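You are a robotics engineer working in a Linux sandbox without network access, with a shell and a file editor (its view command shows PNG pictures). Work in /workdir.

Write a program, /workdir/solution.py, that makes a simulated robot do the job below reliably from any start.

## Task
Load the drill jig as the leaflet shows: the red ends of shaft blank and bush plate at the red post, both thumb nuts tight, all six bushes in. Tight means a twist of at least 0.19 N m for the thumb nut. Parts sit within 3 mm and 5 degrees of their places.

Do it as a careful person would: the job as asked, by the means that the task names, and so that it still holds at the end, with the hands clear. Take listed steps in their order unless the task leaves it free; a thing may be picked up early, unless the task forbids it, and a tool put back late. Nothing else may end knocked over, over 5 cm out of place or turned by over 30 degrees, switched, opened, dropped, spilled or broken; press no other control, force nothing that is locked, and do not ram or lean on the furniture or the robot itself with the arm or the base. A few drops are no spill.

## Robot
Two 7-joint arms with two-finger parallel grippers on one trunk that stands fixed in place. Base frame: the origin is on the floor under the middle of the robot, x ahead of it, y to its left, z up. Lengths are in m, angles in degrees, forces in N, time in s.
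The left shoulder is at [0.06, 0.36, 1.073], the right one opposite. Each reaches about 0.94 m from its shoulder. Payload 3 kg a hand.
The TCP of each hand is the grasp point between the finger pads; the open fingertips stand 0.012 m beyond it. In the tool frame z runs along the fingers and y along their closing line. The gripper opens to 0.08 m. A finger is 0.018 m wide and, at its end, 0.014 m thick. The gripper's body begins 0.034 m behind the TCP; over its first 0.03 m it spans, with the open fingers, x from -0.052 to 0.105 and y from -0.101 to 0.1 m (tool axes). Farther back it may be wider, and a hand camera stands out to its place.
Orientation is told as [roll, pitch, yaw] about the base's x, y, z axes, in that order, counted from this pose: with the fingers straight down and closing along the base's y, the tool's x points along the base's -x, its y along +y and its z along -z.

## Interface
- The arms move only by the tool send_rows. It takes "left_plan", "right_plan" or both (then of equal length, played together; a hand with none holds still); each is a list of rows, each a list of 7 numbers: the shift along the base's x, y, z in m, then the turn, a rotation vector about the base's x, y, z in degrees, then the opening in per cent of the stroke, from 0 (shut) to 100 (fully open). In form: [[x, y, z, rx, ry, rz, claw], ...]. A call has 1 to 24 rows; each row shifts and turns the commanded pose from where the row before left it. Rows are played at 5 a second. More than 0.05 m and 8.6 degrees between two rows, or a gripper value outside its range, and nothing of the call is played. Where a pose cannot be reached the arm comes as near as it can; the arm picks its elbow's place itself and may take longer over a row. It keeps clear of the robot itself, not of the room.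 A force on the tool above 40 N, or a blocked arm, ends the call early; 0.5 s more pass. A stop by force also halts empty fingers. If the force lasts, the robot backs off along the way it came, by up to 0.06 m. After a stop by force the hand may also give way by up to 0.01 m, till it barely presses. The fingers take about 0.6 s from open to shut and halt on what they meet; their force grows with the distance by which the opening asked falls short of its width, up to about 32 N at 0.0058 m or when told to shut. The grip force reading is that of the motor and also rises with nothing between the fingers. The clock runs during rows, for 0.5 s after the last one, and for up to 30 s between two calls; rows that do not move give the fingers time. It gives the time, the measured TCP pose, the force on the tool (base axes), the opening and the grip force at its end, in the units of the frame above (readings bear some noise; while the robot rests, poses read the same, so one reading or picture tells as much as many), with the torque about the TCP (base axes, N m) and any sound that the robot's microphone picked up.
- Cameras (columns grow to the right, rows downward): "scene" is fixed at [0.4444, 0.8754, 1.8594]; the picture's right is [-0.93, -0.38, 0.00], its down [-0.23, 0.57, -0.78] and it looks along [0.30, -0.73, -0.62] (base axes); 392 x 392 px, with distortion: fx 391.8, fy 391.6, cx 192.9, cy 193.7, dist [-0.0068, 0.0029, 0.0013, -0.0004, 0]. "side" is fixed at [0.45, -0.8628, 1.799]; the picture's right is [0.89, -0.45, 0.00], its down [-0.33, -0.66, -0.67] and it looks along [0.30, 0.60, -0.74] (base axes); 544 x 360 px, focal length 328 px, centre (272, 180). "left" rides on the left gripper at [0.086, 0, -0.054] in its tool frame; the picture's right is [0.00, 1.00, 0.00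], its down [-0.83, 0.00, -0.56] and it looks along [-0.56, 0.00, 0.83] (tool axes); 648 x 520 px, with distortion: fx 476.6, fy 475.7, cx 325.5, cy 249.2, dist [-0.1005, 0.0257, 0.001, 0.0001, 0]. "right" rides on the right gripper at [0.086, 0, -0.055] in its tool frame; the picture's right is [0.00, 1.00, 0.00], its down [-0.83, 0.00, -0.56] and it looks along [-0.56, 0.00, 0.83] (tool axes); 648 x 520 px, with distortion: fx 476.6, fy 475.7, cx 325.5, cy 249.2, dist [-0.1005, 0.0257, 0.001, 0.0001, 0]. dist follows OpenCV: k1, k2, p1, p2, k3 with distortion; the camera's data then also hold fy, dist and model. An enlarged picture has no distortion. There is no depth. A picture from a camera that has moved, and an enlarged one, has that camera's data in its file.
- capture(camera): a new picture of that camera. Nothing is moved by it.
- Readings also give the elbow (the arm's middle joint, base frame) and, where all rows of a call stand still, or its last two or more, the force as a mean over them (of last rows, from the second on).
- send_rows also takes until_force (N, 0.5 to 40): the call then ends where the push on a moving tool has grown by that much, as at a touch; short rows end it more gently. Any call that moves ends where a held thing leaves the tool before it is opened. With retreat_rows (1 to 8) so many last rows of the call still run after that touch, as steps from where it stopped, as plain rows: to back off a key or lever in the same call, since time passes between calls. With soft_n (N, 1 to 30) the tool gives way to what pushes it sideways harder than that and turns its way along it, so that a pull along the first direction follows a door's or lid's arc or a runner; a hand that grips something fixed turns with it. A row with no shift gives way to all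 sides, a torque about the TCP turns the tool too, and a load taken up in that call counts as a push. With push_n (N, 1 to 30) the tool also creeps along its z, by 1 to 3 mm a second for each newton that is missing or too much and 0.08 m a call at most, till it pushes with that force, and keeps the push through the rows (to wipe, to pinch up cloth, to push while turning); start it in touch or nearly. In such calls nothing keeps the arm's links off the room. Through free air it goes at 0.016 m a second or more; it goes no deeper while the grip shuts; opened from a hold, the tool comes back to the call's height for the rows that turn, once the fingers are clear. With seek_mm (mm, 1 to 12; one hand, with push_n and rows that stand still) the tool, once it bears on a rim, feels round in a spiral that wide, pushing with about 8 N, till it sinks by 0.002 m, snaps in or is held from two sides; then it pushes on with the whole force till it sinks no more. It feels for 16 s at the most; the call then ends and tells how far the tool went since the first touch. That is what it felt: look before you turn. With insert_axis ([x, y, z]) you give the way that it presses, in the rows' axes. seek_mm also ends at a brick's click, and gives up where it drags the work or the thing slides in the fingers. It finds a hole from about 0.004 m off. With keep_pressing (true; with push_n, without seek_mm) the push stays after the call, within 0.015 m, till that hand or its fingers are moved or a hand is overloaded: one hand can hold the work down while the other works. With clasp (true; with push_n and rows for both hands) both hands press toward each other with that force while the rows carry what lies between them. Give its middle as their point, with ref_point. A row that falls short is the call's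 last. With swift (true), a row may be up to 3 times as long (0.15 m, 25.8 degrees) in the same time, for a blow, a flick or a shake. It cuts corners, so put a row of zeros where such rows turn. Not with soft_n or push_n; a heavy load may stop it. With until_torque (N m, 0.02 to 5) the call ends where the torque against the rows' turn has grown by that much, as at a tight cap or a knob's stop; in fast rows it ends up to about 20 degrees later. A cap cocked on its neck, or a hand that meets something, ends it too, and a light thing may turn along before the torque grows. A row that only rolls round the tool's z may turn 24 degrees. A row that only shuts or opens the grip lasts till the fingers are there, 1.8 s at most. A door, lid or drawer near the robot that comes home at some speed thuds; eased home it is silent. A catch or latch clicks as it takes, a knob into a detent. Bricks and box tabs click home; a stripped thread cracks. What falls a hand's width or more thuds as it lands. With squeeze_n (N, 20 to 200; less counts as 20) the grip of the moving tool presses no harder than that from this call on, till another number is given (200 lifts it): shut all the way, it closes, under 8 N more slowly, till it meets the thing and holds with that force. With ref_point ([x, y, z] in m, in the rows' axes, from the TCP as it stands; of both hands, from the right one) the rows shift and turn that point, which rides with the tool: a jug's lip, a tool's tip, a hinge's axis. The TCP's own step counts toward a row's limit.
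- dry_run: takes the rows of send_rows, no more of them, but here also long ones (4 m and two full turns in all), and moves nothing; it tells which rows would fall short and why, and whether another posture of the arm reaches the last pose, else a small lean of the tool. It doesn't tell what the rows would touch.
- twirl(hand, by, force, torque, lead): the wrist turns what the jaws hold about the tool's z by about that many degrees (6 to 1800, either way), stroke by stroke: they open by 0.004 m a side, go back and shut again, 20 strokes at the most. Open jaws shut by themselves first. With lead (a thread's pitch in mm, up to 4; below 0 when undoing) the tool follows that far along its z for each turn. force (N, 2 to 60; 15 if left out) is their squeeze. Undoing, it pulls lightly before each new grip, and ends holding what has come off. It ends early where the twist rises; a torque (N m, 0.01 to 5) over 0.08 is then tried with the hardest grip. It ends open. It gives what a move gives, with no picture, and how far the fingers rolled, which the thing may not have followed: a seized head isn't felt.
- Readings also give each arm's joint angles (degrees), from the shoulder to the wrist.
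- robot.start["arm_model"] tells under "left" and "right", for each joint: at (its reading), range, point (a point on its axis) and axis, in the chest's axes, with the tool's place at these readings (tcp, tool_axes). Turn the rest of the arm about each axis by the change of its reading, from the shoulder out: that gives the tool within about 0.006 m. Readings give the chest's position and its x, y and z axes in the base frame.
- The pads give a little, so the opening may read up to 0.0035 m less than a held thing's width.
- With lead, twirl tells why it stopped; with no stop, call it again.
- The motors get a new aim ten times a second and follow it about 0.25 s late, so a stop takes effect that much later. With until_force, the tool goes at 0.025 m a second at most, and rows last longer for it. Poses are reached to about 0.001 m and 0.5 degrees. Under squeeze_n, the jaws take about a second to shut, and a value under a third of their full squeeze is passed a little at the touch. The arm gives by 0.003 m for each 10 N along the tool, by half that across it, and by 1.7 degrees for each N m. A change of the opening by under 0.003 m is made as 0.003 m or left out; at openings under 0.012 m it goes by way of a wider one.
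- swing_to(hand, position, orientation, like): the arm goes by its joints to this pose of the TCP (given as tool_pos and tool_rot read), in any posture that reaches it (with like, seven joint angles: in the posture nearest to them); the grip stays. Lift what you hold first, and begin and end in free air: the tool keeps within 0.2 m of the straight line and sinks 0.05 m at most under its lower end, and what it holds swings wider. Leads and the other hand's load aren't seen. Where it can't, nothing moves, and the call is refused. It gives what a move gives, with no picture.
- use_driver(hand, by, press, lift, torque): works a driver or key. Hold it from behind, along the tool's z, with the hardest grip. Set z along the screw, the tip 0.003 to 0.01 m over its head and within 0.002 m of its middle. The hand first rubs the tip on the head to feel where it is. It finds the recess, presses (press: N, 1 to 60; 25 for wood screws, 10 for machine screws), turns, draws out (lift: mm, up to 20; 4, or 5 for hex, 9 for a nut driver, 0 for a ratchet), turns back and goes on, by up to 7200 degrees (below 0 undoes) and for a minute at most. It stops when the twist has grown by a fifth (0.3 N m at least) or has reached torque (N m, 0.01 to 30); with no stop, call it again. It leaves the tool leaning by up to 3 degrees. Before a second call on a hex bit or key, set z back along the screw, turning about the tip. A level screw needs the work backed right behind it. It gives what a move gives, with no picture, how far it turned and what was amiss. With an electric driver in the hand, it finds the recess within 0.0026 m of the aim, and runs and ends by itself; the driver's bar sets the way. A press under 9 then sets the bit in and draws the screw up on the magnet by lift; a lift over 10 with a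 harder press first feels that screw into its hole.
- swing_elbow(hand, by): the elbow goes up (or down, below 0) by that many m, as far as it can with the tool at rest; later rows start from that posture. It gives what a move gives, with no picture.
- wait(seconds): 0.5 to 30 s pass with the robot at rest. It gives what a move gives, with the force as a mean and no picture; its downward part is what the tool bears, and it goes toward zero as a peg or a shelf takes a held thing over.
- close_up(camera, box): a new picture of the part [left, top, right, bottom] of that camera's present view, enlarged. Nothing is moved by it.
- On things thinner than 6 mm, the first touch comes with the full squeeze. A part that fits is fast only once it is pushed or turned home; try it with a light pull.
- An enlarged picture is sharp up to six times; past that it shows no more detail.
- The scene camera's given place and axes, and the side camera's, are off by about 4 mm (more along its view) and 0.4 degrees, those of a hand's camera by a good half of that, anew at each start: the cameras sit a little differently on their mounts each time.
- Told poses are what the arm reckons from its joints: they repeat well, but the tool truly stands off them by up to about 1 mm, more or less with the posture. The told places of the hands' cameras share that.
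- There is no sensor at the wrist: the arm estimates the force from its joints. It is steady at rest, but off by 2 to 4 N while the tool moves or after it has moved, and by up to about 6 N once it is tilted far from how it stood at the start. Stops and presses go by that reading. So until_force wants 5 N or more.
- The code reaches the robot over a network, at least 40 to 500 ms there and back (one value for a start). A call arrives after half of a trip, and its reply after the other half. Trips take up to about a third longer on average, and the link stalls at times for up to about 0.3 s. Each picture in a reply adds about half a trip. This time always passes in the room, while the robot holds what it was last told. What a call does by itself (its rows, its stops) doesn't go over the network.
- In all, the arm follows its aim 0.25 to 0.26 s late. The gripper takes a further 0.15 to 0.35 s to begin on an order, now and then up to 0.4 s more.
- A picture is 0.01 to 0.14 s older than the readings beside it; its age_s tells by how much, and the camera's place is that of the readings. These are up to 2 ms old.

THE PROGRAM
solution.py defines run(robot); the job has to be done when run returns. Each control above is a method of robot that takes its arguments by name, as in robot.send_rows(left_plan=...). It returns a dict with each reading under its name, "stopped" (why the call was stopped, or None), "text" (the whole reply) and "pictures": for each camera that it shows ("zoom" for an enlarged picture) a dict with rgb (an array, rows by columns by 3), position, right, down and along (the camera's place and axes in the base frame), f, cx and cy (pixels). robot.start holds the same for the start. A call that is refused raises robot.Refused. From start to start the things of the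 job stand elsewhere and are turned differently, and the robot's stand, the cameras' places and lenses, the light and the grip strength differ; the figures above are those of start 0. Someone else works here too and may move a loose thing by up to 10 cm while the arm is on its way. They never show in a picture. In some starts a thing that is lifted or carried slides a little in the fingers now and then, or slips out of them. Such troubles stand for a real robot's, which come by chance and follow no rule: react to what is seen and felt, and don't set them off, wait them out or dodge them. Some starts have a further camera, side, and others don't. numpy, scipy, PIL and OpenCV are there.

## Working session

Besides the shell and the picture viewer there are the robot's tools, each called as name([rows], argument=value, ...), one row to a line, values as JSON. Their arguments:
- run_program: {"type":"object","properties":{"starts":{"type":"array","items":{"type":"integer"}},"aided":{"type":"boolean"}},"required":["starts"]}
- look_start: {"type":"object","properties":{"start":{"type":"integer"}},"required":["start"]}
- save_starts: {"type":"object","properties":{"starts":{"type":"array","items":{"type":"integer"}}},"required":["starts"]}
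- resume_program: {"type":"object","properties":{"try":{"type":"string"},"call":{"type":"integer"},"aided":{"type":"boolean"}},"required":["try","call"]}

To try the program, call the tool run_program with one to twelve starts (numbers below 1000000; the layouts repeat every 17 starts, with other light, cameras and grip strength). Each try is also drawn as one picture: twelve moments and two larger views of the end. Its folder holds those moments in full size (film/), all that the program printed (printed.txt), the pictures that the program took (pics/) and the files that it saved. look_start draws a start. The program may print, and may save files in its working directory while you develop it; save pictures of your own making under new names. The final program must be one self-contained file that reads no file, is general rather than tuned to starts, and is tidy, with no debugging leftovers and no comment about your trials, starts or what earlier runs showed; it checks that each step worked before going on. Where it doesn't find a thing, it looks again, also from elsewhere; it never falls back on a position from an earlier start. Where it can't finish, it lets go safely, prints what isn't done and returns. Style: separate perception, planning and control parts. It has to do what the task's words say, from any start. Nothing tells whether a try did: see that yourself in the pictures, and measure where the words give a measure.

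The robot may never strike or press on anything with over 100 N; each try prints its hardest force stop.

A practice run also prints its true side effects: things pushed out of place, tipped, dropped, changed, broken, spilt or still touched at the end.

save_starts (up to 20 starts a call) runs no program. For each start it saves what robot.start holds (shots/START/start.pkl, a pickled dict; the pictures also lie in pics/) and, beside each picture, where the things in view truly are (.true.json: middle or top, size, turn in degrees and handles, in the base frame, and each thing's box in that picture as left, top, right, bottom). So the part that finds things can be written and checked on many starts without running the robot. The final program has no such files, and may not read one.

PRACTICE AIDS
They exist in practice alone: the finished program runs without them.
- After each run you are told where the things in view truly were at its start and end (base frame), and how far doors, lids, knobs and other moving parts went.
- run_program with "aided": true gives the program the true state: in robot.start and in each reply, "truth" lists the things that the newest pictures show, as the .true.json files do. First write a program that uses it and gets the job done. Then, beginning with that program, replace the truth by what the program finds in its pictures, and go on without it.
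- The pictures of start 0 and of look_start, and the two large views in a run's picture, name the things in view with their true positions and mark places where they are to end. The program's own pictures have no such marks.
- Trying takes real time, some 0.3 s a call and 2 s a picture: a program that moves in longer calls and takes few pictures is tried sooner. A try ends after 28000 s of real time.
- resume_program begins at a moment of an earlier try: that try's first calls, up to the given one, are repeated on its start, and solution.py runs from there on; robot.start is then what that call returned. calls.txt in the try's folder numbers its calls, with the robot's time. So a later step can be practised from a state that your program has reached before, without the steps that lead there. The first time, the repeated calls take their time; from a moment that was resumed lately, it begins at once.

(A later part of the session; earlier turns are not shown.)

View /workdir/runs/002_start3/pics/000_right.png

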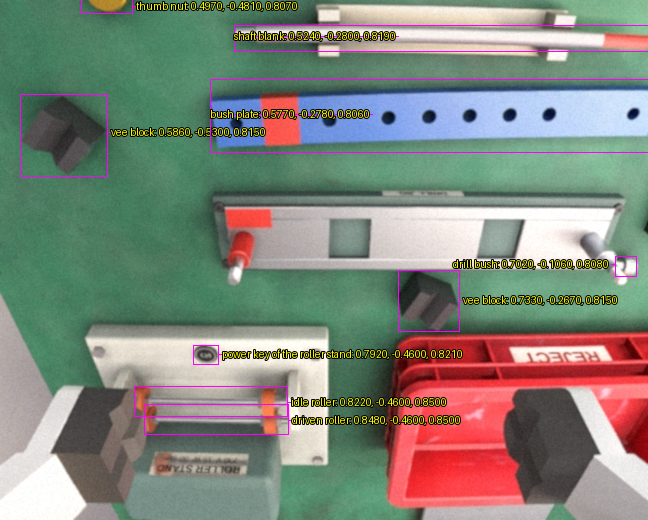

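```bash
cd /workdir; cat > dev/lib0.py <<'E'
import numpy as np, cv2, pickle, math
from scipy.spatial.transform import Rotation as Rot
R0=np.diag([-1.,1.,-1.])
def rpy2R(r): return Rot.from_euler('xyz',r,degrees=True).as_matrix()@R0
def R2rpy(R): return Rot.from_matrix(R@R0.T).as_euler('xyz',degrees=True)
class Arm:
    def __init__(s,robot,side):
        s.r=robot; s.side=side; s.take(robot.start); s.claw=100
        s.cp=s.p.copy(); s.cR=s.R.copy()
    def take(s,d):
        s.d=d; s.p=np.array(d[s.side+'_tool_pos']); s.R=rpy2R(d[s.side+'_tool_rot'])
        s.F=np.array(d[s.side+'_contact_force']); s.gap=d[s.side+'_finger_gap']
        return d
    def rows(s,rows,**k):
        d=s.r.send_rows(**{s.side+'_plan':[[float(x) for x in r] for r in rows]},**k)
        return s.take(d)
    def go(s,p=None,rpy=None,claw=None,step=0.04,astep=8,R=None,**k):
        p=s.p if p is None else np.array(p,float)
        if R is None: R=s.R if rpy is None else rpy2R(rpy)
        if claw is not None: s.claw=claw
        dp=p-s.p; rv=Rot.from_matrix(R@s.R.T).as_rotvec(degrees=True)
        n=max(1,math.ceil(np.linalg.norm(dp)/step),math.ceil(np.linalg.norm(rv)/astep))
        row=[*(dp/n),*(rv/n),s.claw]
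        while n>0:
            d=s.rows([row]*min(n,24),**k); n-=24
            if d['stopped']: break
        return d
def save(name,pic):
    pickle.dump(pic,open(name+'.pkl','wb'))
E
cat dev/lib0.py > solution.py; cat >> solution.py <<'E'
def run(robot):
    a=Arm(robot,'right')
    d=a.go([0.62,-0.3,1.2],[0,-45,0]); print(d['text']); print(list(d), list(d['pictures']))
    d=robot.capture(camera='right'); print(d['text']); print(list(d))
    d=robot.close_up(camera='right',box=[162,100,486,360]); print(d['text']); print({k:(v if k!='rgb' else v.shape) for k,v in d['pictures']['zoom'].items()})
    d=a.go([0.75,-0.3,1.2],[0,-45,0])
    d=robot.capture(camera='right')
    d=a.go([0.62,-0.25,1.0],[0,0,0]); print(d['text'])
    d=robot.capture(camera='right')
    d=a.go([0.55,-0.25,0.93],[0,0,0]); print(d['text'])
    d=robot.capture(camera='right')
    d=a.go([0.62,-0.25,1.0],[0,34,0]); print(d['text'])
    d=robot.capture(camera='right')
E
```

```text
(no output)
```

run_program(starts=[0], aided=true)

```text
start 0: the program ran to its end; ended at 11 s after 11 calls; force stops 0; side effects: none; picture: runs/003_start0/film.png
truly, at the start (base frame, m): vee block middle [0.543, -0.488, 0.815], turned -9.0 degrees; vee block middle [0.632, -0.508, 0.815], turned -13.0 degrees; shaft blank middle [0.474, -0.23, 0.819], turned 90.0 degrees; bush plate middle [0.541, -0.266, 0.806], turned -85.0 degrees; drill bush middle [0.534, 0.01, 0.815], turned -90.0 degrees; drill bush middle [0.489, -0.054, 0.81], turned 127.0 degrees; drill bush middle [0.609, 0.091, 0.81], turned 49.0 degrees; drill bush middle [0.57, -0.026, 0.815], turned -90.0 degrees; drill bush middle [0.662, -0.018, 0.81], turned 115.0 degrees; drill bush middle [0.697, -0.103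, 0.81], turned 103.0 degrees; thumb nut middle [0.444, -0.014, 0.807], turned 17.0 degrees; thumb nut middle [0.467, -0.471, 0.807], turned -99.0 degrees; green plug middle [0.463, 0.121, 0.806], turned -180.0 degrees; red plug middle [0.494, 0.126, 0.806], turned 0.0 degrees; blue plug middle [0.521, 0.121, 0.806], turned -180.0 degrees; yellow plug middle [0.55, 0.126, 0.806], turned -180.0 degrees
truly, at the end (base frame, m): vee block middle [0.543, -0.488, 0.815], turned -9.0 degrees; vee block middle [0.632, -0.508, 0.815], turned -13.0 degrees; shaft blank middle [0.474, -0.23, 0.819], turned 90.0 degrees; bush plate middle [0.541, -0.266, 0.806], turned -85.0 degrees; drill bush middle [0.534, 0.01, 0.815], turned -90.0 degrees; drill bush middle [0.489, -0.054, 0.81], turned 127.0 degrees; drill bush middle [0.609, 0.091, 0.81], turned 49.0 degrees; drill bush middle [0.57, -0.026, 0.815], turned -90.0 degrees; drill bush middle [0.662, -0.018, 0.81], turned 115.0 degrees; drill bush middle [0.697, -0.103, 0.81], turned 103.0 degrees; thumb nut middle [0.444, -0.014, 0.807], turned 17.0 degrees; thumb nut middle [0.467, -0.471, 0.807], turned -99.0 degrees; idle roller middle [0.772, -0.41, 0.85], turned to 0.0 degrees (shut 0.0, open 360.0); power key of the roller stand middle [0.742, -0.41, 0.821], slid to -0.0 (shut 0.0, open 0.002); driven roller middle [0.798, -0.41, 0.85], turned to 0.0 degrees (shut 0.0, open 360.0); reject crate middle [0.82, -0.09, 0.837], turned -90.0 degrees
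truly, parts that move: idle roller turns from 0 (shut) to 360 (open) degrees: 0 at the start, 0 to 0 on the way, 0 at the end; driven roller turns from 0 (shut) to 360 (open) degrees: 0 at the start, 0 to 0 on the way, 0 at the end; power key of the roller stand slides from 0 (shut) to 2 (open) mm: -0 at the start, -0 to -0 on the way, -0 at the end
2.9e-03]), 'down': array([ 0.1901, -0.0029,  0.9817]), 'along': array([ 9.817e-01,  1.000e-04, -1.901e-01]), 'f': 932.1, 'cx': 327.1, 'cy': 299.0, 'age_s': 0.021, 'rgb': (520, 648, 3)}
t: 7.7
left_tool_pos: [0.3331, 0.0431, 1.165]
left_tool_rot: [0.0, 0.0, 0.0]
left_contact_force: [-0.4, 0.4, 1.0]
left_wrist_torque: [-0.02, 0.0, -0.08]
left_finger_gap: 0.0802
left_finger_force: 0.1
left_joint angles: [39.2, -25.9, 8.4, 130.8, 3.8, 74.8, 45.9]
left_elbow: [0.002, 0.391, 1.393]
right_tool_pos: [0.621, -0.2497, 0.9985]
right_tool_rot: [0.0, -0.3, 0.0]
right_contact_force: [1.4, -1.5, -0.7]
right_wrist_torque: [0.13, 0.26, -0.2]
right_finger_gap: 0.0802
right_finger_force: 0.2
right_joint angles: [3.3, 8.5, 8.1, 119.1, -1.6, 52.2, 12.2]
right_elbow: [0.187, -0.341, 1.3729]
right joints allow a turn about the tool's z of: [110.0, -220.0]
chest position: [0.0001, 0.0, 1.073]
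chest axes: [[1.0, 0.0, 0.0], [0.0, 1.0, 0.0], [0.0, 0.0, 1.0]]
t: 9.2
left_tool_pos: [0.3332, 0.0432, 1.1649]
left_tool_rot: [0.0, 0.0, 0.0]
left_contact_force: [-0.7, 0.6, 1.1]
left_wrist_torque: [-0.09, -0.01, -0.1]
left_finger_gap: 0.0802
left_finger_force: 0.1
left_joint angles: [39.2, -25.9, 8.4, 130.8, 3.8, 74.8, 45.8]
left_elbow: [0.002, 0.391, 1.393]
right_tool_pos: [0.5495, -0.2495, 0.9307]
right_tool_rot: [0.0, -0.5, 0.0]
right_contact_force: [0.6, -2.2, -0.3]
right_wrist_torque: [0.35, 0.14, -0.3]
right_finger_gap: 0.0802
right_finger_force: 0.1
right_joint angles: [4.0, 4.2, 8.7, 136.6, -1.2, 38.8, 13.6]
right_elbow: [0.1629, -0.34, 1.3821]
right joints allow a turn about the tool's z of: [100.0, -220.0]
chest position: [0.0002, 0.0, 1.073]
chest axes: [[1.0, 0.0, -0.0001], [0.0, 1.0, 0.0], [0.0001, 0.0, 1.0]]
t: 11.2
left_tool_pos: [0.3334, 0.0432, 1.1649]
left_tool_rot: [0.0, 0.0, 0.0]
left_contact_force: [-0.9, 0.8, 0.6]
left_wrist_torque: [-0.06, -0.05, -0.08]
left_finger_gap: 0.0802
left_finger_force: 0.0
left_joint angles: [39.2, -25.9, 8.4, 130.8, 3.8, 74.8, 45.9]
left_elbow: [0.002, 0.391, 1.393]
right_tool_pos: [0.6201, -0.2505, 0.9997]
right_tool_rot: [0.0, 34.3, 0.1]
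right_contact_force: [-1.1, -2.0, -0.6]
right_wrist_torque: [0.36, 0.02, -0.42]
right_finger_gap: 0.0802
right_finger_force: 0.1
right_joint angles: [2.9, 30.1, 7.9, 84.9, 2.1, 99.0, 10.6]
right_elbow: [0.2881, -0.3372, 1.3053]
right joints allow a turn about the tool's z of: [110.0, -260.0]
chest position: [0.0003, 0.0, 1.073]
chest axes: [[1.0, 0.0001, -0.0002], [-0.0001, 1.0, 0.0], [0.0002, 0.0, 1.0]]
```

```bash
cd /workdir; ls -R runs/003_start0; cat runs/003_start0/calls.txt; head -c 3500 runs/003_start0/printed.txt
```

```text
runs/003_start0:
calls.txt
film
film.png
pics
printed.txt
solution.py

runs/003_start0/film:
00_0s.png
01_0s.png
02_0s.png
03_8s.png
04_8s.png
05_8s.png
06_8s.png
07_8s.png
08_8s.png
09_11s.png
10_11s.png
11_11s.png

runs/003_start0/pics:
000_left.json
000_left.png
000_right.json
000_right.png
000_scene.json
000_scene.png
000_side.json
000_side.png
002_right.json
002_right.png
003_zoom.json
003_zoom.png
005_right.json
005_right.png
008_right.json
008_right.png
010_right.json
010_right.png
012_right.json
012_right.png
1 2.8 s send_rows
2 2.9 s capture
3 3.1 s close_up
4 4.7 s send_rows
5 4.8 s capture
6 7.7 s send_rows
7 7.8 s capture
8 9.2 s send_rows
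9 9.3 s capture
10 11.2 s send_rows
11 11.3 s capture
t: 2.8
left_tool_pos: [0.3332, 0.0433, 1.1649]
left_tool_rot: [0.0, 0.0, 0.0]
left_contact_force: [0.0, -0.5, -1.2]
left_wrist_torque: [0.02, -0.01, -0.04]
left_finger_gap: 0.0802
left_finger_force: 0.0
left_joint angles: [39.2, -25.9, 8.4, 130.8, 3.8, 74.8, 45.9]
left_elbow: [0.002, 0.391, 1.393]
right_tool_pos: [0.6204, -0.2997, 1.2001]
right_tool_rot: [0.3, -44.8, -0.2]
right_contact_force: [1.3, -1.1, -2.6]
right_wrist_torque: [0.0, 0.12, -0.14]
right_finger_gap: 0.0802
right_finger_force: 0.0
right_joint angles: [1.6, -18.3, 4.0, 137.0, -9.6, 16.8, 14.1]
right_elbow: [0.0391, -0.355, 1.399]
right joints allow a turn about the tool's z of: [160.0, -260.0]
chest position: [0.0001, 0.0, 1.073]
chest axes: [[1.0, 0.0, 0.0], [0.0, 1.0, 0.0], [0.0, 0.0, 1.0]]
['stopped', 'text', 't', 'left_tool_pos', 'left_tool_rot', 'left_contact_force', 'left_wrist_torque', 'left_finger_gap', 'left_finger_force', 'left_joint angles', 'left_elbow', 'right_tool_pos', 'right_tool_rot', 'right_contact_force', 'right_wrist_torque', 'right_finger_gap', 'right_finger_force', 'right_joint angles', 'right_elbow', "right joints allow a turn about the tool's z of", 'chest position', 'chest axes', 'truth', 'pictures'] []
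taken
['stopped', 'text', 'taken', 'truth', 'pictures']
1.96 times; it has an f, cx and cy of its own
{'position': array([ 0.5209, -0.2986,  1.1787]), 'right': array([5.0e-04, 1.0e+00, 2.9e-03]), 'down': array([ 0.1901, -0.0029,  0.9817]), 'along': array([ 9.817e-01,  1.000e-04, -1.901e-01]), 'f': 932.1, 'cx': 327.1, 'cy': 299.0, 'age_s': 0.021, 'rgb': (520, 648, 3)}
t: 7.7
left_tool_pos: [0.3331, 0.0431, 1.165]
left_tool_rot: [0.0, 0.0, 0.0]
left_contact_force: [-0.4, 0.4, 1.0]
left_wrist_torque: [-0.02, 0.0, -0.08]
left_finger_gap: 0.0802
left_finger_force: 0.1
left_joint angles: [39.2, -25.9, 8.4, 130.8, 3.8, 74.8, 45.9]
left_elbow: [0.002, 0.391, 1.393]
right_tool_pos: [0.621, -0.2497, 0.9985]
right_tool_rot: [0.0, -0.3, 0.0]
right_contact_force: [1.4, -1.5, -0.7]
right_wrist_torque: [0.13, 0.26, -0.2]
right_finger_gap: 0.0802
right_finger_force: 0.2
right_joint angles: [3.3, 8.5, 8.1, 119.1, -1.6, 52.2, 12.2]
right_elbow: [0.187, -0.341, 1.3729]
right joints allow a turn about the tool's z of: [110.0, -220.0]
chest position: [0.0001, 0.0, 1.073]
chest axes: [[1.0, 0.0, 0.0], [0.0, 1.0, 0.0], [0.0, 0.0, 1.0]]
t: 9.2
left_tool_pos: [0.3332, 0.0432, 1.1649]
left_tool_rot: [0.0, 0.0, 0.0]
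left_contact_force: [-0.7, 0.6, 1.1]
left_wrist_torque: [-0.09, -0.01, -0.1]
left_finger_gap: 0.0802
left_finger_force: 0.1
left_joint angles: [39.2, -25.9, 8.4, 130.8, 3.8, 74.8, 45.8]
left_elbow: [0.002, 0.391, 1.393]
right_tool_pos: [0.5495, -0.2495, 0.9307]
right_tool_rot: [0.0, -0.5, 0.0]
right_contact_force: [0.6, -2.2, -0.3]
right_wrist_torque: [0.35, 0.14, -0.3]
right_finger_gap: 0.0802
right_finger_force: 0.1
right_joint angles: [4.0, 4.2, 8.7, 136.6, -1.2, 38.8, 13.6]
right_elbow: [0.1629, -0.34, 1.3821]
right joints allow a turn about the tool's z of: [100.0, -220.0]
chest position: [0.0002, 0.0, 1.073]
chest axes: [[1.0, 0.0, -0.0001], [0.0, 1.0, 0.0], [0.0001, 0.0, 1.0]]
t: 11.2
left_tool_pos: [0.3334, 0.0432, 1.1649]
left_tool_rot: [0.0, 0.0, 0.0]
left_contact_force: [-0.9, 0.8, 0.6]
left_wrist_torque: [-0.06, -0.05, -0.08]
left_finger_gap: 0.0802
left_finger_force: 0.0
left_joint angles: [39.2, -25.9, 8.4, 130.8, 3.8, 74.8, 45.9]
left_elbow: [0.002, 0.391, 1.393]
right_tool_pos: [0.6201, -0.2505, 0.9997]
right_tool_rot: [0.0, 34.3, 0.1]
right_cont
```

View /workdir/runs/003_start0/film.png

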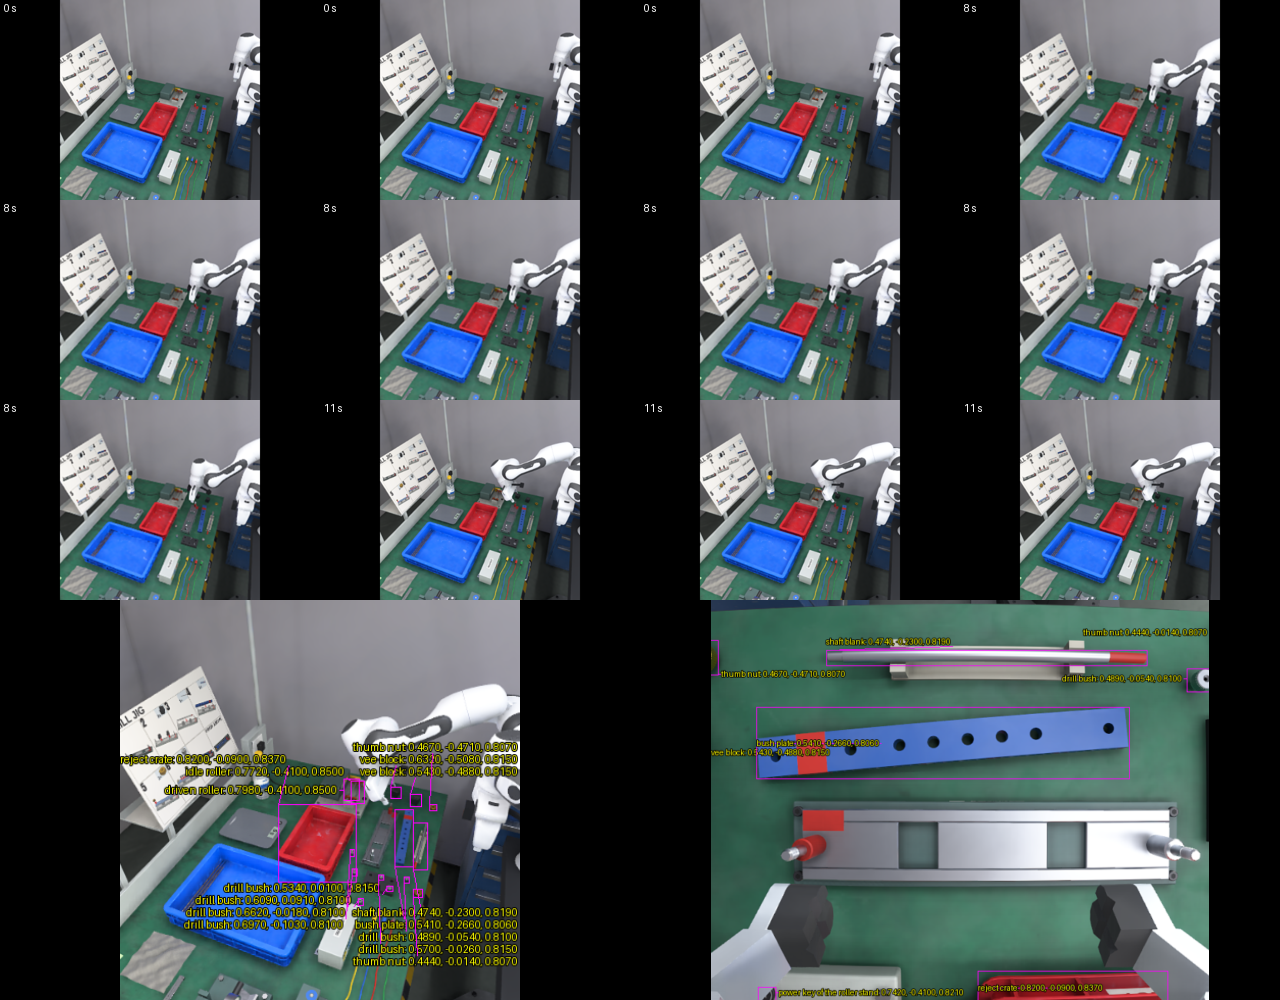

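```bash
cd /workdir; python3 -c "
import cv2
im=cv2.imread('runs/003_start0/pics/005_right.png'); cv2.imwrite('dev/t.png',cv2.resize(cv2.rotate(im,cv2.ROTATE_180),None,fx=2,fy=2,interpolation=cv2.INTER_CUBIC))
im=cv2.imread('runs/003_start0/pics/003_zoom.png'); cv2.imwrite('dev/t2.png',cv2.resize(cv2.rotate(im,cv2.ROTATE_180),None,fx=2,fy=2,interpolation=cv2.INTER_CUBIC))"
```

```text
(no output)
```

View /workdir/dev/t.png

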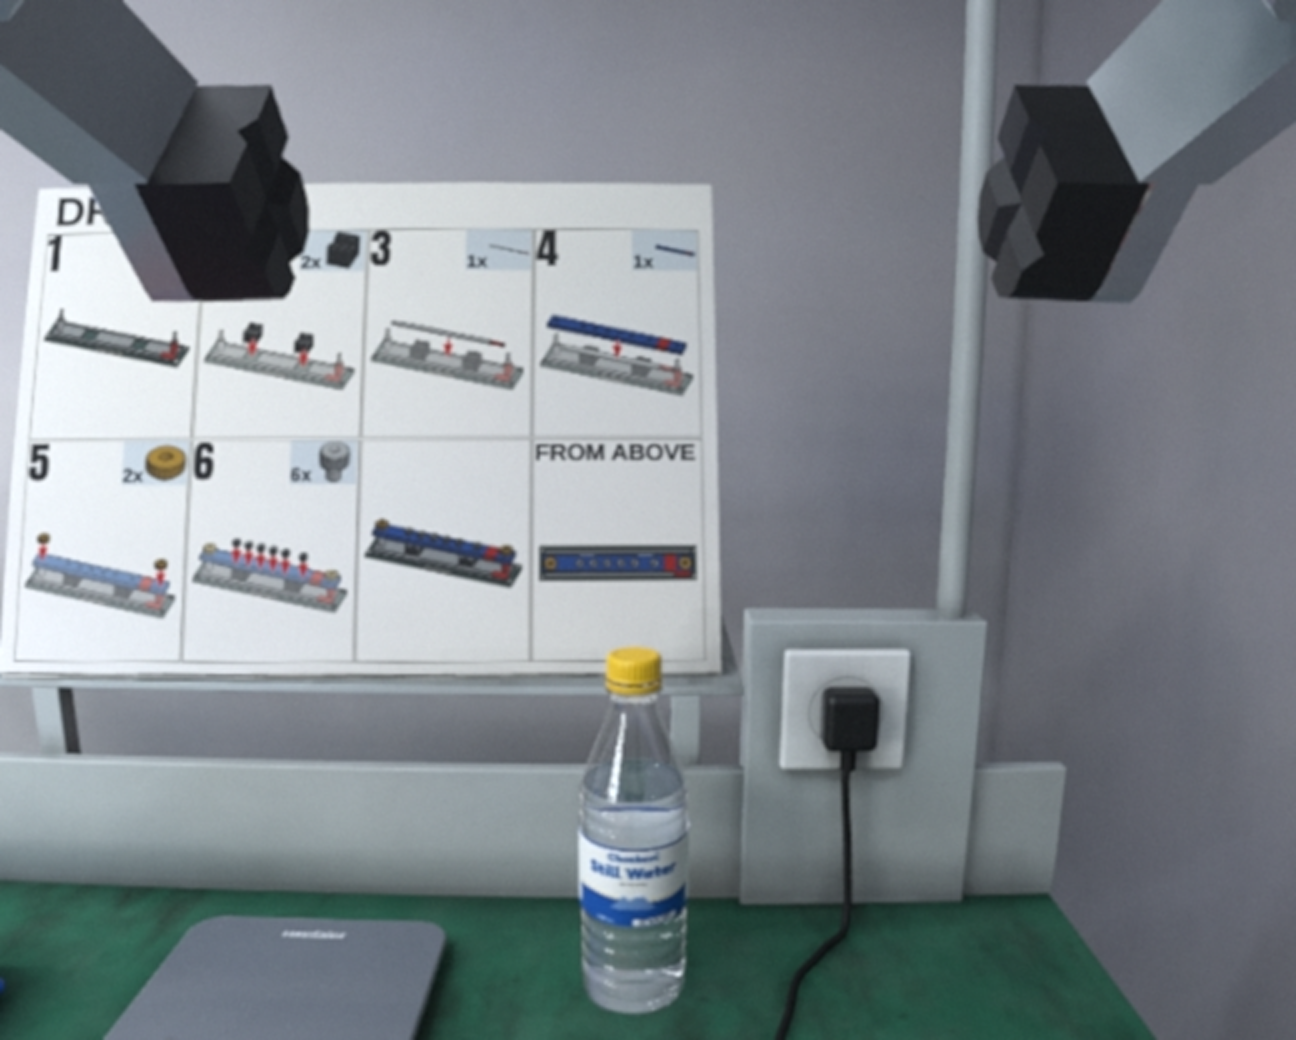

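View /workdir/runs/003_start0/pics/010_right.png

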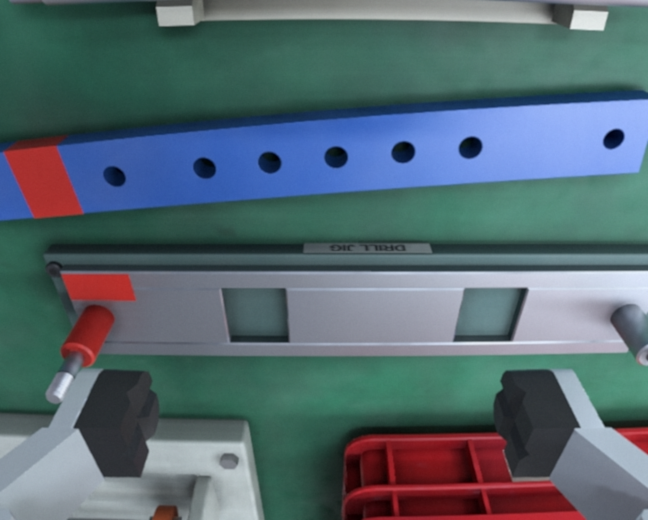

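```bash
cd /workdir; cat >> dev/lib0.py <<'E'
def project(pic,P):
    P=np.atleast_2d(P)-pic['position']
    x=P@pic['right'];y=P@pic['down'];z=P@pic['along']
    x=x/z;y=y/z
    if 'dist' in pic:
        k1,k2,p1,p2,k3=pic['dist']; r2=x*x+y*y; f=1+k1*r2+k2*r2*r2+k3*r2**3
        x,y=x*f+2*p1*x*y+p2*(r2+2*x*x), y*f+p1*(r2+2*y*y)+2*p2*x*y
    return np.stack([pic['f']*x+pic['cx'],pic.get('fy',pic['f'])*y+pic['cy']],1)
def zoomat(robot,cam,pic,P,half):
    u,v=project(pic,P)[0]; hw=half; hh=half*520/648
    u=min(max(u,hw),648-hw); v=min(max(v,hh),520-hh)
    return robot.close_up(camera=cam,box=[int(u-hw),int(v-hh),int(u+hw),int(v+hh)])['pictures']['zoom']
E
cat dev/lib0.py > solution.py; cat >> solution.py <<'E'
def run(robot):
    a=Arm(robot,'right')
    d=a.go([0.62,-0.3,1.2],[0,-45,0])
    d=a.go([0.78,-0.13,1.27],[0,-45,0])
    d=robot.capture(camera='right')
    for b in ([130,60,330,220],[300,60,500,220],[130,200,330,360],[300,200,500,360]):
        robot.close_up(camera='right',box=b)
    d=a.go([0.62,-0.3,1.1],[0,0,0])
    # low views of the jig
    for p,r in (([0.55,-0.37,0.93],[0,-25,0]),([0.55,-0.10,0.93],[0,-25,0]),([0.62,-0.37,0.95],[0,20,0]),([0.62,-0.10,0.95],[0,20,0])):
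        d=a.go(p,r); print(d['right_tool_pos'],d['right_tool_rot'],d['stopped'])
        pic=robot.capture(camera='right')['pictures']['right']
        zoomat(robot,'right',pic,[0.61,-0.37 if p[1]<-0.2 else -0.10,0.835],130)
    d=a.go([0.50,-0.48,0.95],[0,0,0])
    for p,r in (([0.49,-0.48,0.89],[0,-15,0]),([0.53,-0.48,0.9],[0,20,0])):
        d=a.go(p,r); print(d['right_tool_pos'],d['right_tool_rot'],d['stopped'])
        pic=robot.capture(camera='right')['pictures']['right']
        zoomat(robot,'right',pic,[0.543,-0.488,0.815],100)
        zoomat(robot,'right',pic,[0.467,-0.471,0.807],100)
    d=a.go([0.50,-0.48,1.05],[0,0,0])
    a=Arm(robot,'left')
    d=a.go([0.55,-0.0,1.0],[0,0,0])
    for p,r in (([0.50,-0.0,0.90],[0,-20,0]),([0.55,-0.0,0.9],[0,20,0]),([0.44,-0.05,0.88],[0,-20,0])):
        d=a.go(p,r); print(d['left_tool_pos'],d['left_tool_rot'],d['stopped'])
        pic=robot.capture(camera='left')['pictures']['left']
        zoomat(robot,'left',pic,[0.55,-0.0,0.815],140)
        zoomat(robot,'left',pic,[0.489,-0.054,0.81],60)
E
```

```text
(no output)
```

run_program(starts=[0], aided=true)

```text
start 0: the program ran to its end; ended at 35 s after 43 calls; force stops 0; side effects: none; picture: runs/004_start0/film.png
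truly, at the start (base frame, m): vee block middle [0.543, -0.488, 0.815], turned -9.0 degrees; vee block middle [0.632, -0.508, 0.815], turned -13.0 degrees; shaft blank middle [0.474, -0.23, 0.819], turned 90.0 degrees; bush plate middle [0.541, -0.266, 0.806], turned -85.0 degrees; drill bush middle [0.534, 0.01, 0.815], turned -90.0 degrees; drill bush middle [0.489, -0.054, 0.81], turned 127.0 degrees; drill bush middle [0.609, 0.091, 0.81], turned 49.0 degrees; drill bush middle [0.57, -0.026, 0.815], turned -90.0 degrees; drill bush middle [0.662, -0.018, 0.81], turned 115.0 degrees; drill bush middle [0.697, -0.103, 0.81], turned 103.0 degrees; thumb nut middle [0.444, -0.014, 0.807], turned 17.0 degrees; thumb nut middle [0.467, -0.471, 0.807], turned -99.0 degrees; green plug middle [0.463, 0.121, 0.806], turned -180.0 degrees; red plug middle [0.494, 0.126, 0.806], turned 0.0 degrees; blue plug middle [0.521, 0.121, 0.806], turned -180.0 degrees; yellow plug middle [0.55, 0.126, 0.806], turned -180.0 degrees
truly, at the end (base frame, m): vee block middle [0.543, -0.488, 0.815], turned -9.0 degrees; vee block middle [0.632, -0.508, 0.815], turned -13.0 degrees; shaft blank middle [0.474, -0.23, 0.819], turned 90.0 degrees; bush plate middle [0.541, -0.266, 0.806], turned -85.0 degrees; drill bush middle [0.534, 0.01, 0.815], turned -90.0 degrees; drill bush middle [0.489, -0.054, 0.81], turned 127.0 degrees; drill bush middle [0.609, 0.091, 0.81], turned 49.0 degrees; drill bush middle [0.57, -0.026, 0.815], turned -90.0 degrees; drill bush middle [0.662, -0.018, 0.81], turned 115.0 degrees; drill bush middle [0.697, -0.103, 0.81], turned 103.0 degrees; thumb nut middle [0.444, -0.014, 0.807], turned 17.0 degrees; thumb nut middle [0.467, -0.471, 0.807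], turned -99.0 degrees; green plug middle [0.463, 0.121, 0.806], turned -180.0 degrees; red plug middle [0.494, 0.126, 0.806], turned 0.0 degrees; blue plug middle [0.521, 0.121, 0.806], turned -180.0 degrees; yellow plug middle [0.55, 0.126, 0.806], turned -180.0 degrees
truly, parts that move: idle roller turns from 0 (shut) to 360 (open) degrees: 0 at the start, 0 to 0 on the way, 0 at the end; driven roller turns from 0 (shut) to 360 (open) degrees: 0 at the start, 0 to 0 on the way, 0 at the end; power key of the roller stand slides from 0 (shut) to 2 (open) mm: -0 at the start, -0 to -0 on the way, -0 at the end
[0.5501, -0.3695, 0.93] [0.1, -24.7, 0.0] None
[0.5507, -0.1002, 0.9296] [-0.4, -24.9, -0.3] None
[0.62, -0.3706, 0.9499] [0.5, 19.8, 0.1] None
[0.6201, -0.0989, 0.9504] [-0.2, 20.2, -0.2] None
[0.4899, -0.4799, 0.8905] [-0.1, -14.9, -0.3] None
[0.5301, -0.4804, 0.9003] [0.1, 20.1, 0.0] None
[0.5001, -0.0008, 0.9006] [0.0, -20.5, 0.1] None
[0.5487, -0.0002, 0.9002] [-0.5, 20.5, -0.4] None
[0.4402, -0.0497, 0.8792] [-0.1, -20.3, 0.5] None
```

```bash
cd /workdir; ls runs/004_start0/pics/*.png | xargs -n1 basename | tr '\n' ' '; cat > dev/mont.py <<'E'
import sys,cv2,numpy as np
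def mont(files,out,cols=2,rot=False,scale=1):
    ims=[]
    for f in files:
        im=cv2.imread(f)
        if rot: im=cv2.rotate(im,cv2.ROTATE_180)
        im=cv2.resize(im,(int(648*scale),int(520*scale)),interpolation=cv2.INTER_AREA)
        cv2.putText(im,f.split('/')[-1][:-4],(5,18),0,0.55,(0,255,255),1)
        ims.append(im)
    while len(ims)%cols: ims.append(ims[0]*0)
    cv2.imwrite(out,np.vstack([np.hstack(ims[i:i+cols]) for i in range(0,len(ims),cols)]))
if __name__=='__main__':
    import argparse,glob
    p=argparse.ArgumentParser(); p.add_argument('run'); p.add_argument('ids',nargs='+'); p.add_argument('-c',type=int,default=2); p.add_argument('-r',action='store_true'); p.add_argument('-s',type=float,default=1); p.add_argument('-o',default='dev/t.png')
    a=p.parse_args(); d=glob.glob(f'/workdir/runs/{int(a.run):03d}_*')[0]
    fs=[]
    for i in a.ids: fs+=sorted(glob.glob(f'{d}/pics/{int(i):03d}_*.png'))
    mont(fs,a.o,a.c,a.r,a.s)
E
python3 dev/mont.py 4 4 5 6 7 -r
```

```text
000_left.png 000_right.png 000_scene.png 000_side.png 003_right.png 004_zoom.png 005_zoom.png 006_zoom.png 008_zoom.png 011_right.png 012_zoom.png 015_right.png 016_zoom.png 018_right.png 019_zoom.png 022_right.png 023_zoom.png 026_right.png 027_zoom.png 028_zoom.png 031_right.png 032_zoom.png 033_zoom.png 038_left.png 039_zoom.png 040_zoom.png 042_left.png 043_zoom.png 044_zoom.png 046_left.png 048_zoom.png 049_zoom.png 
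```

View /workdir/dev/t.png

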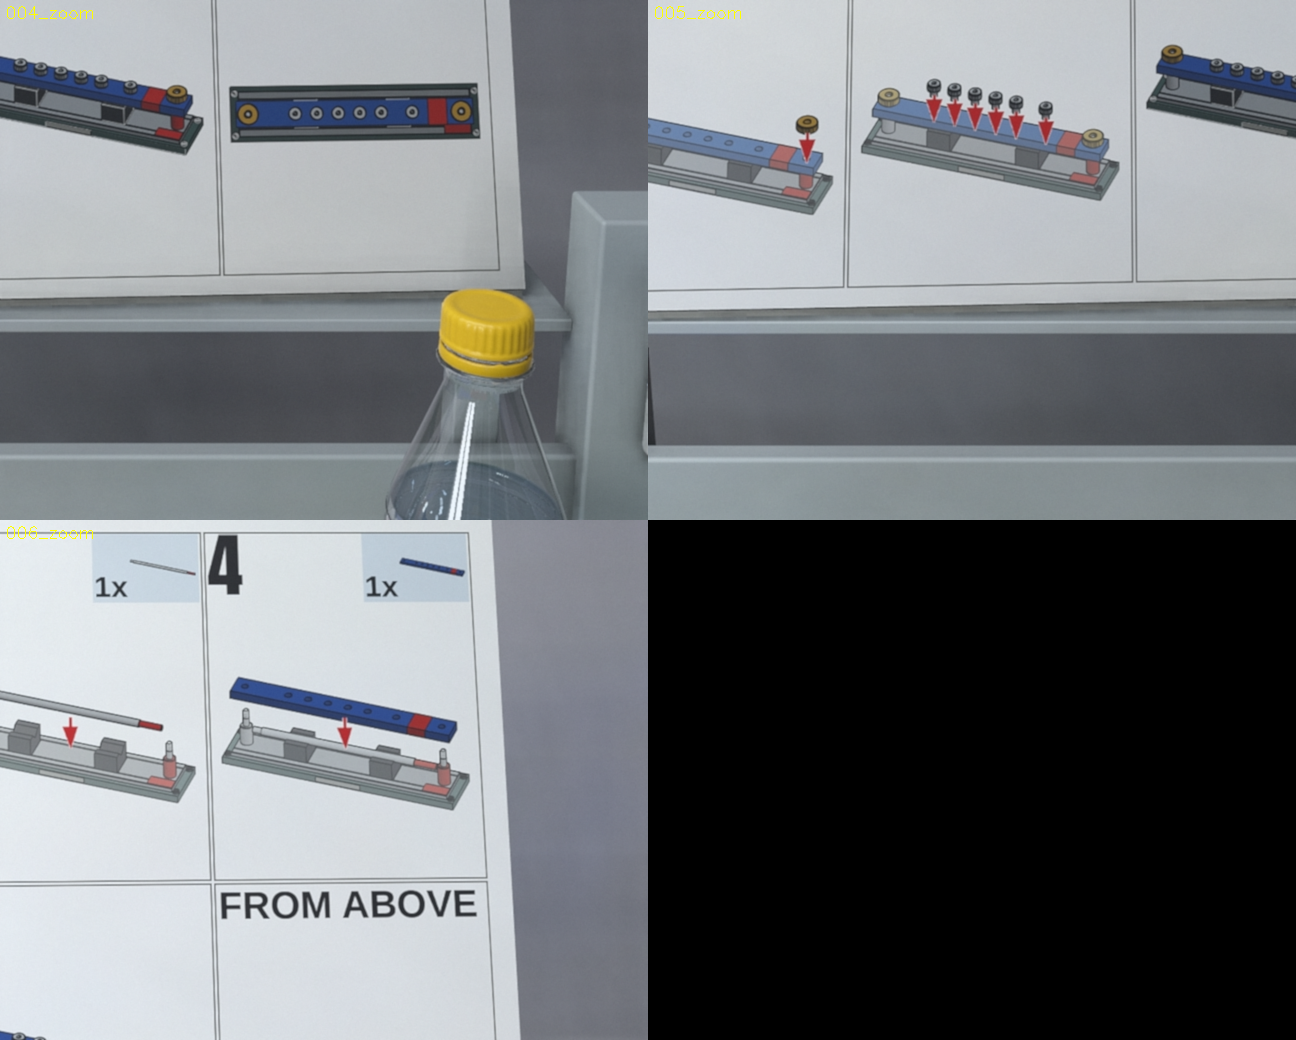

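```bash
cd /workdir; python3 dev/mont.py 4 12 16 19 23 -r; python3 dev/mont.py 4 27 28 32 33 39 40 43 44 49 -c 3 -r -s 0.8 -o dev/t2.png
```

```text
(no output)
```

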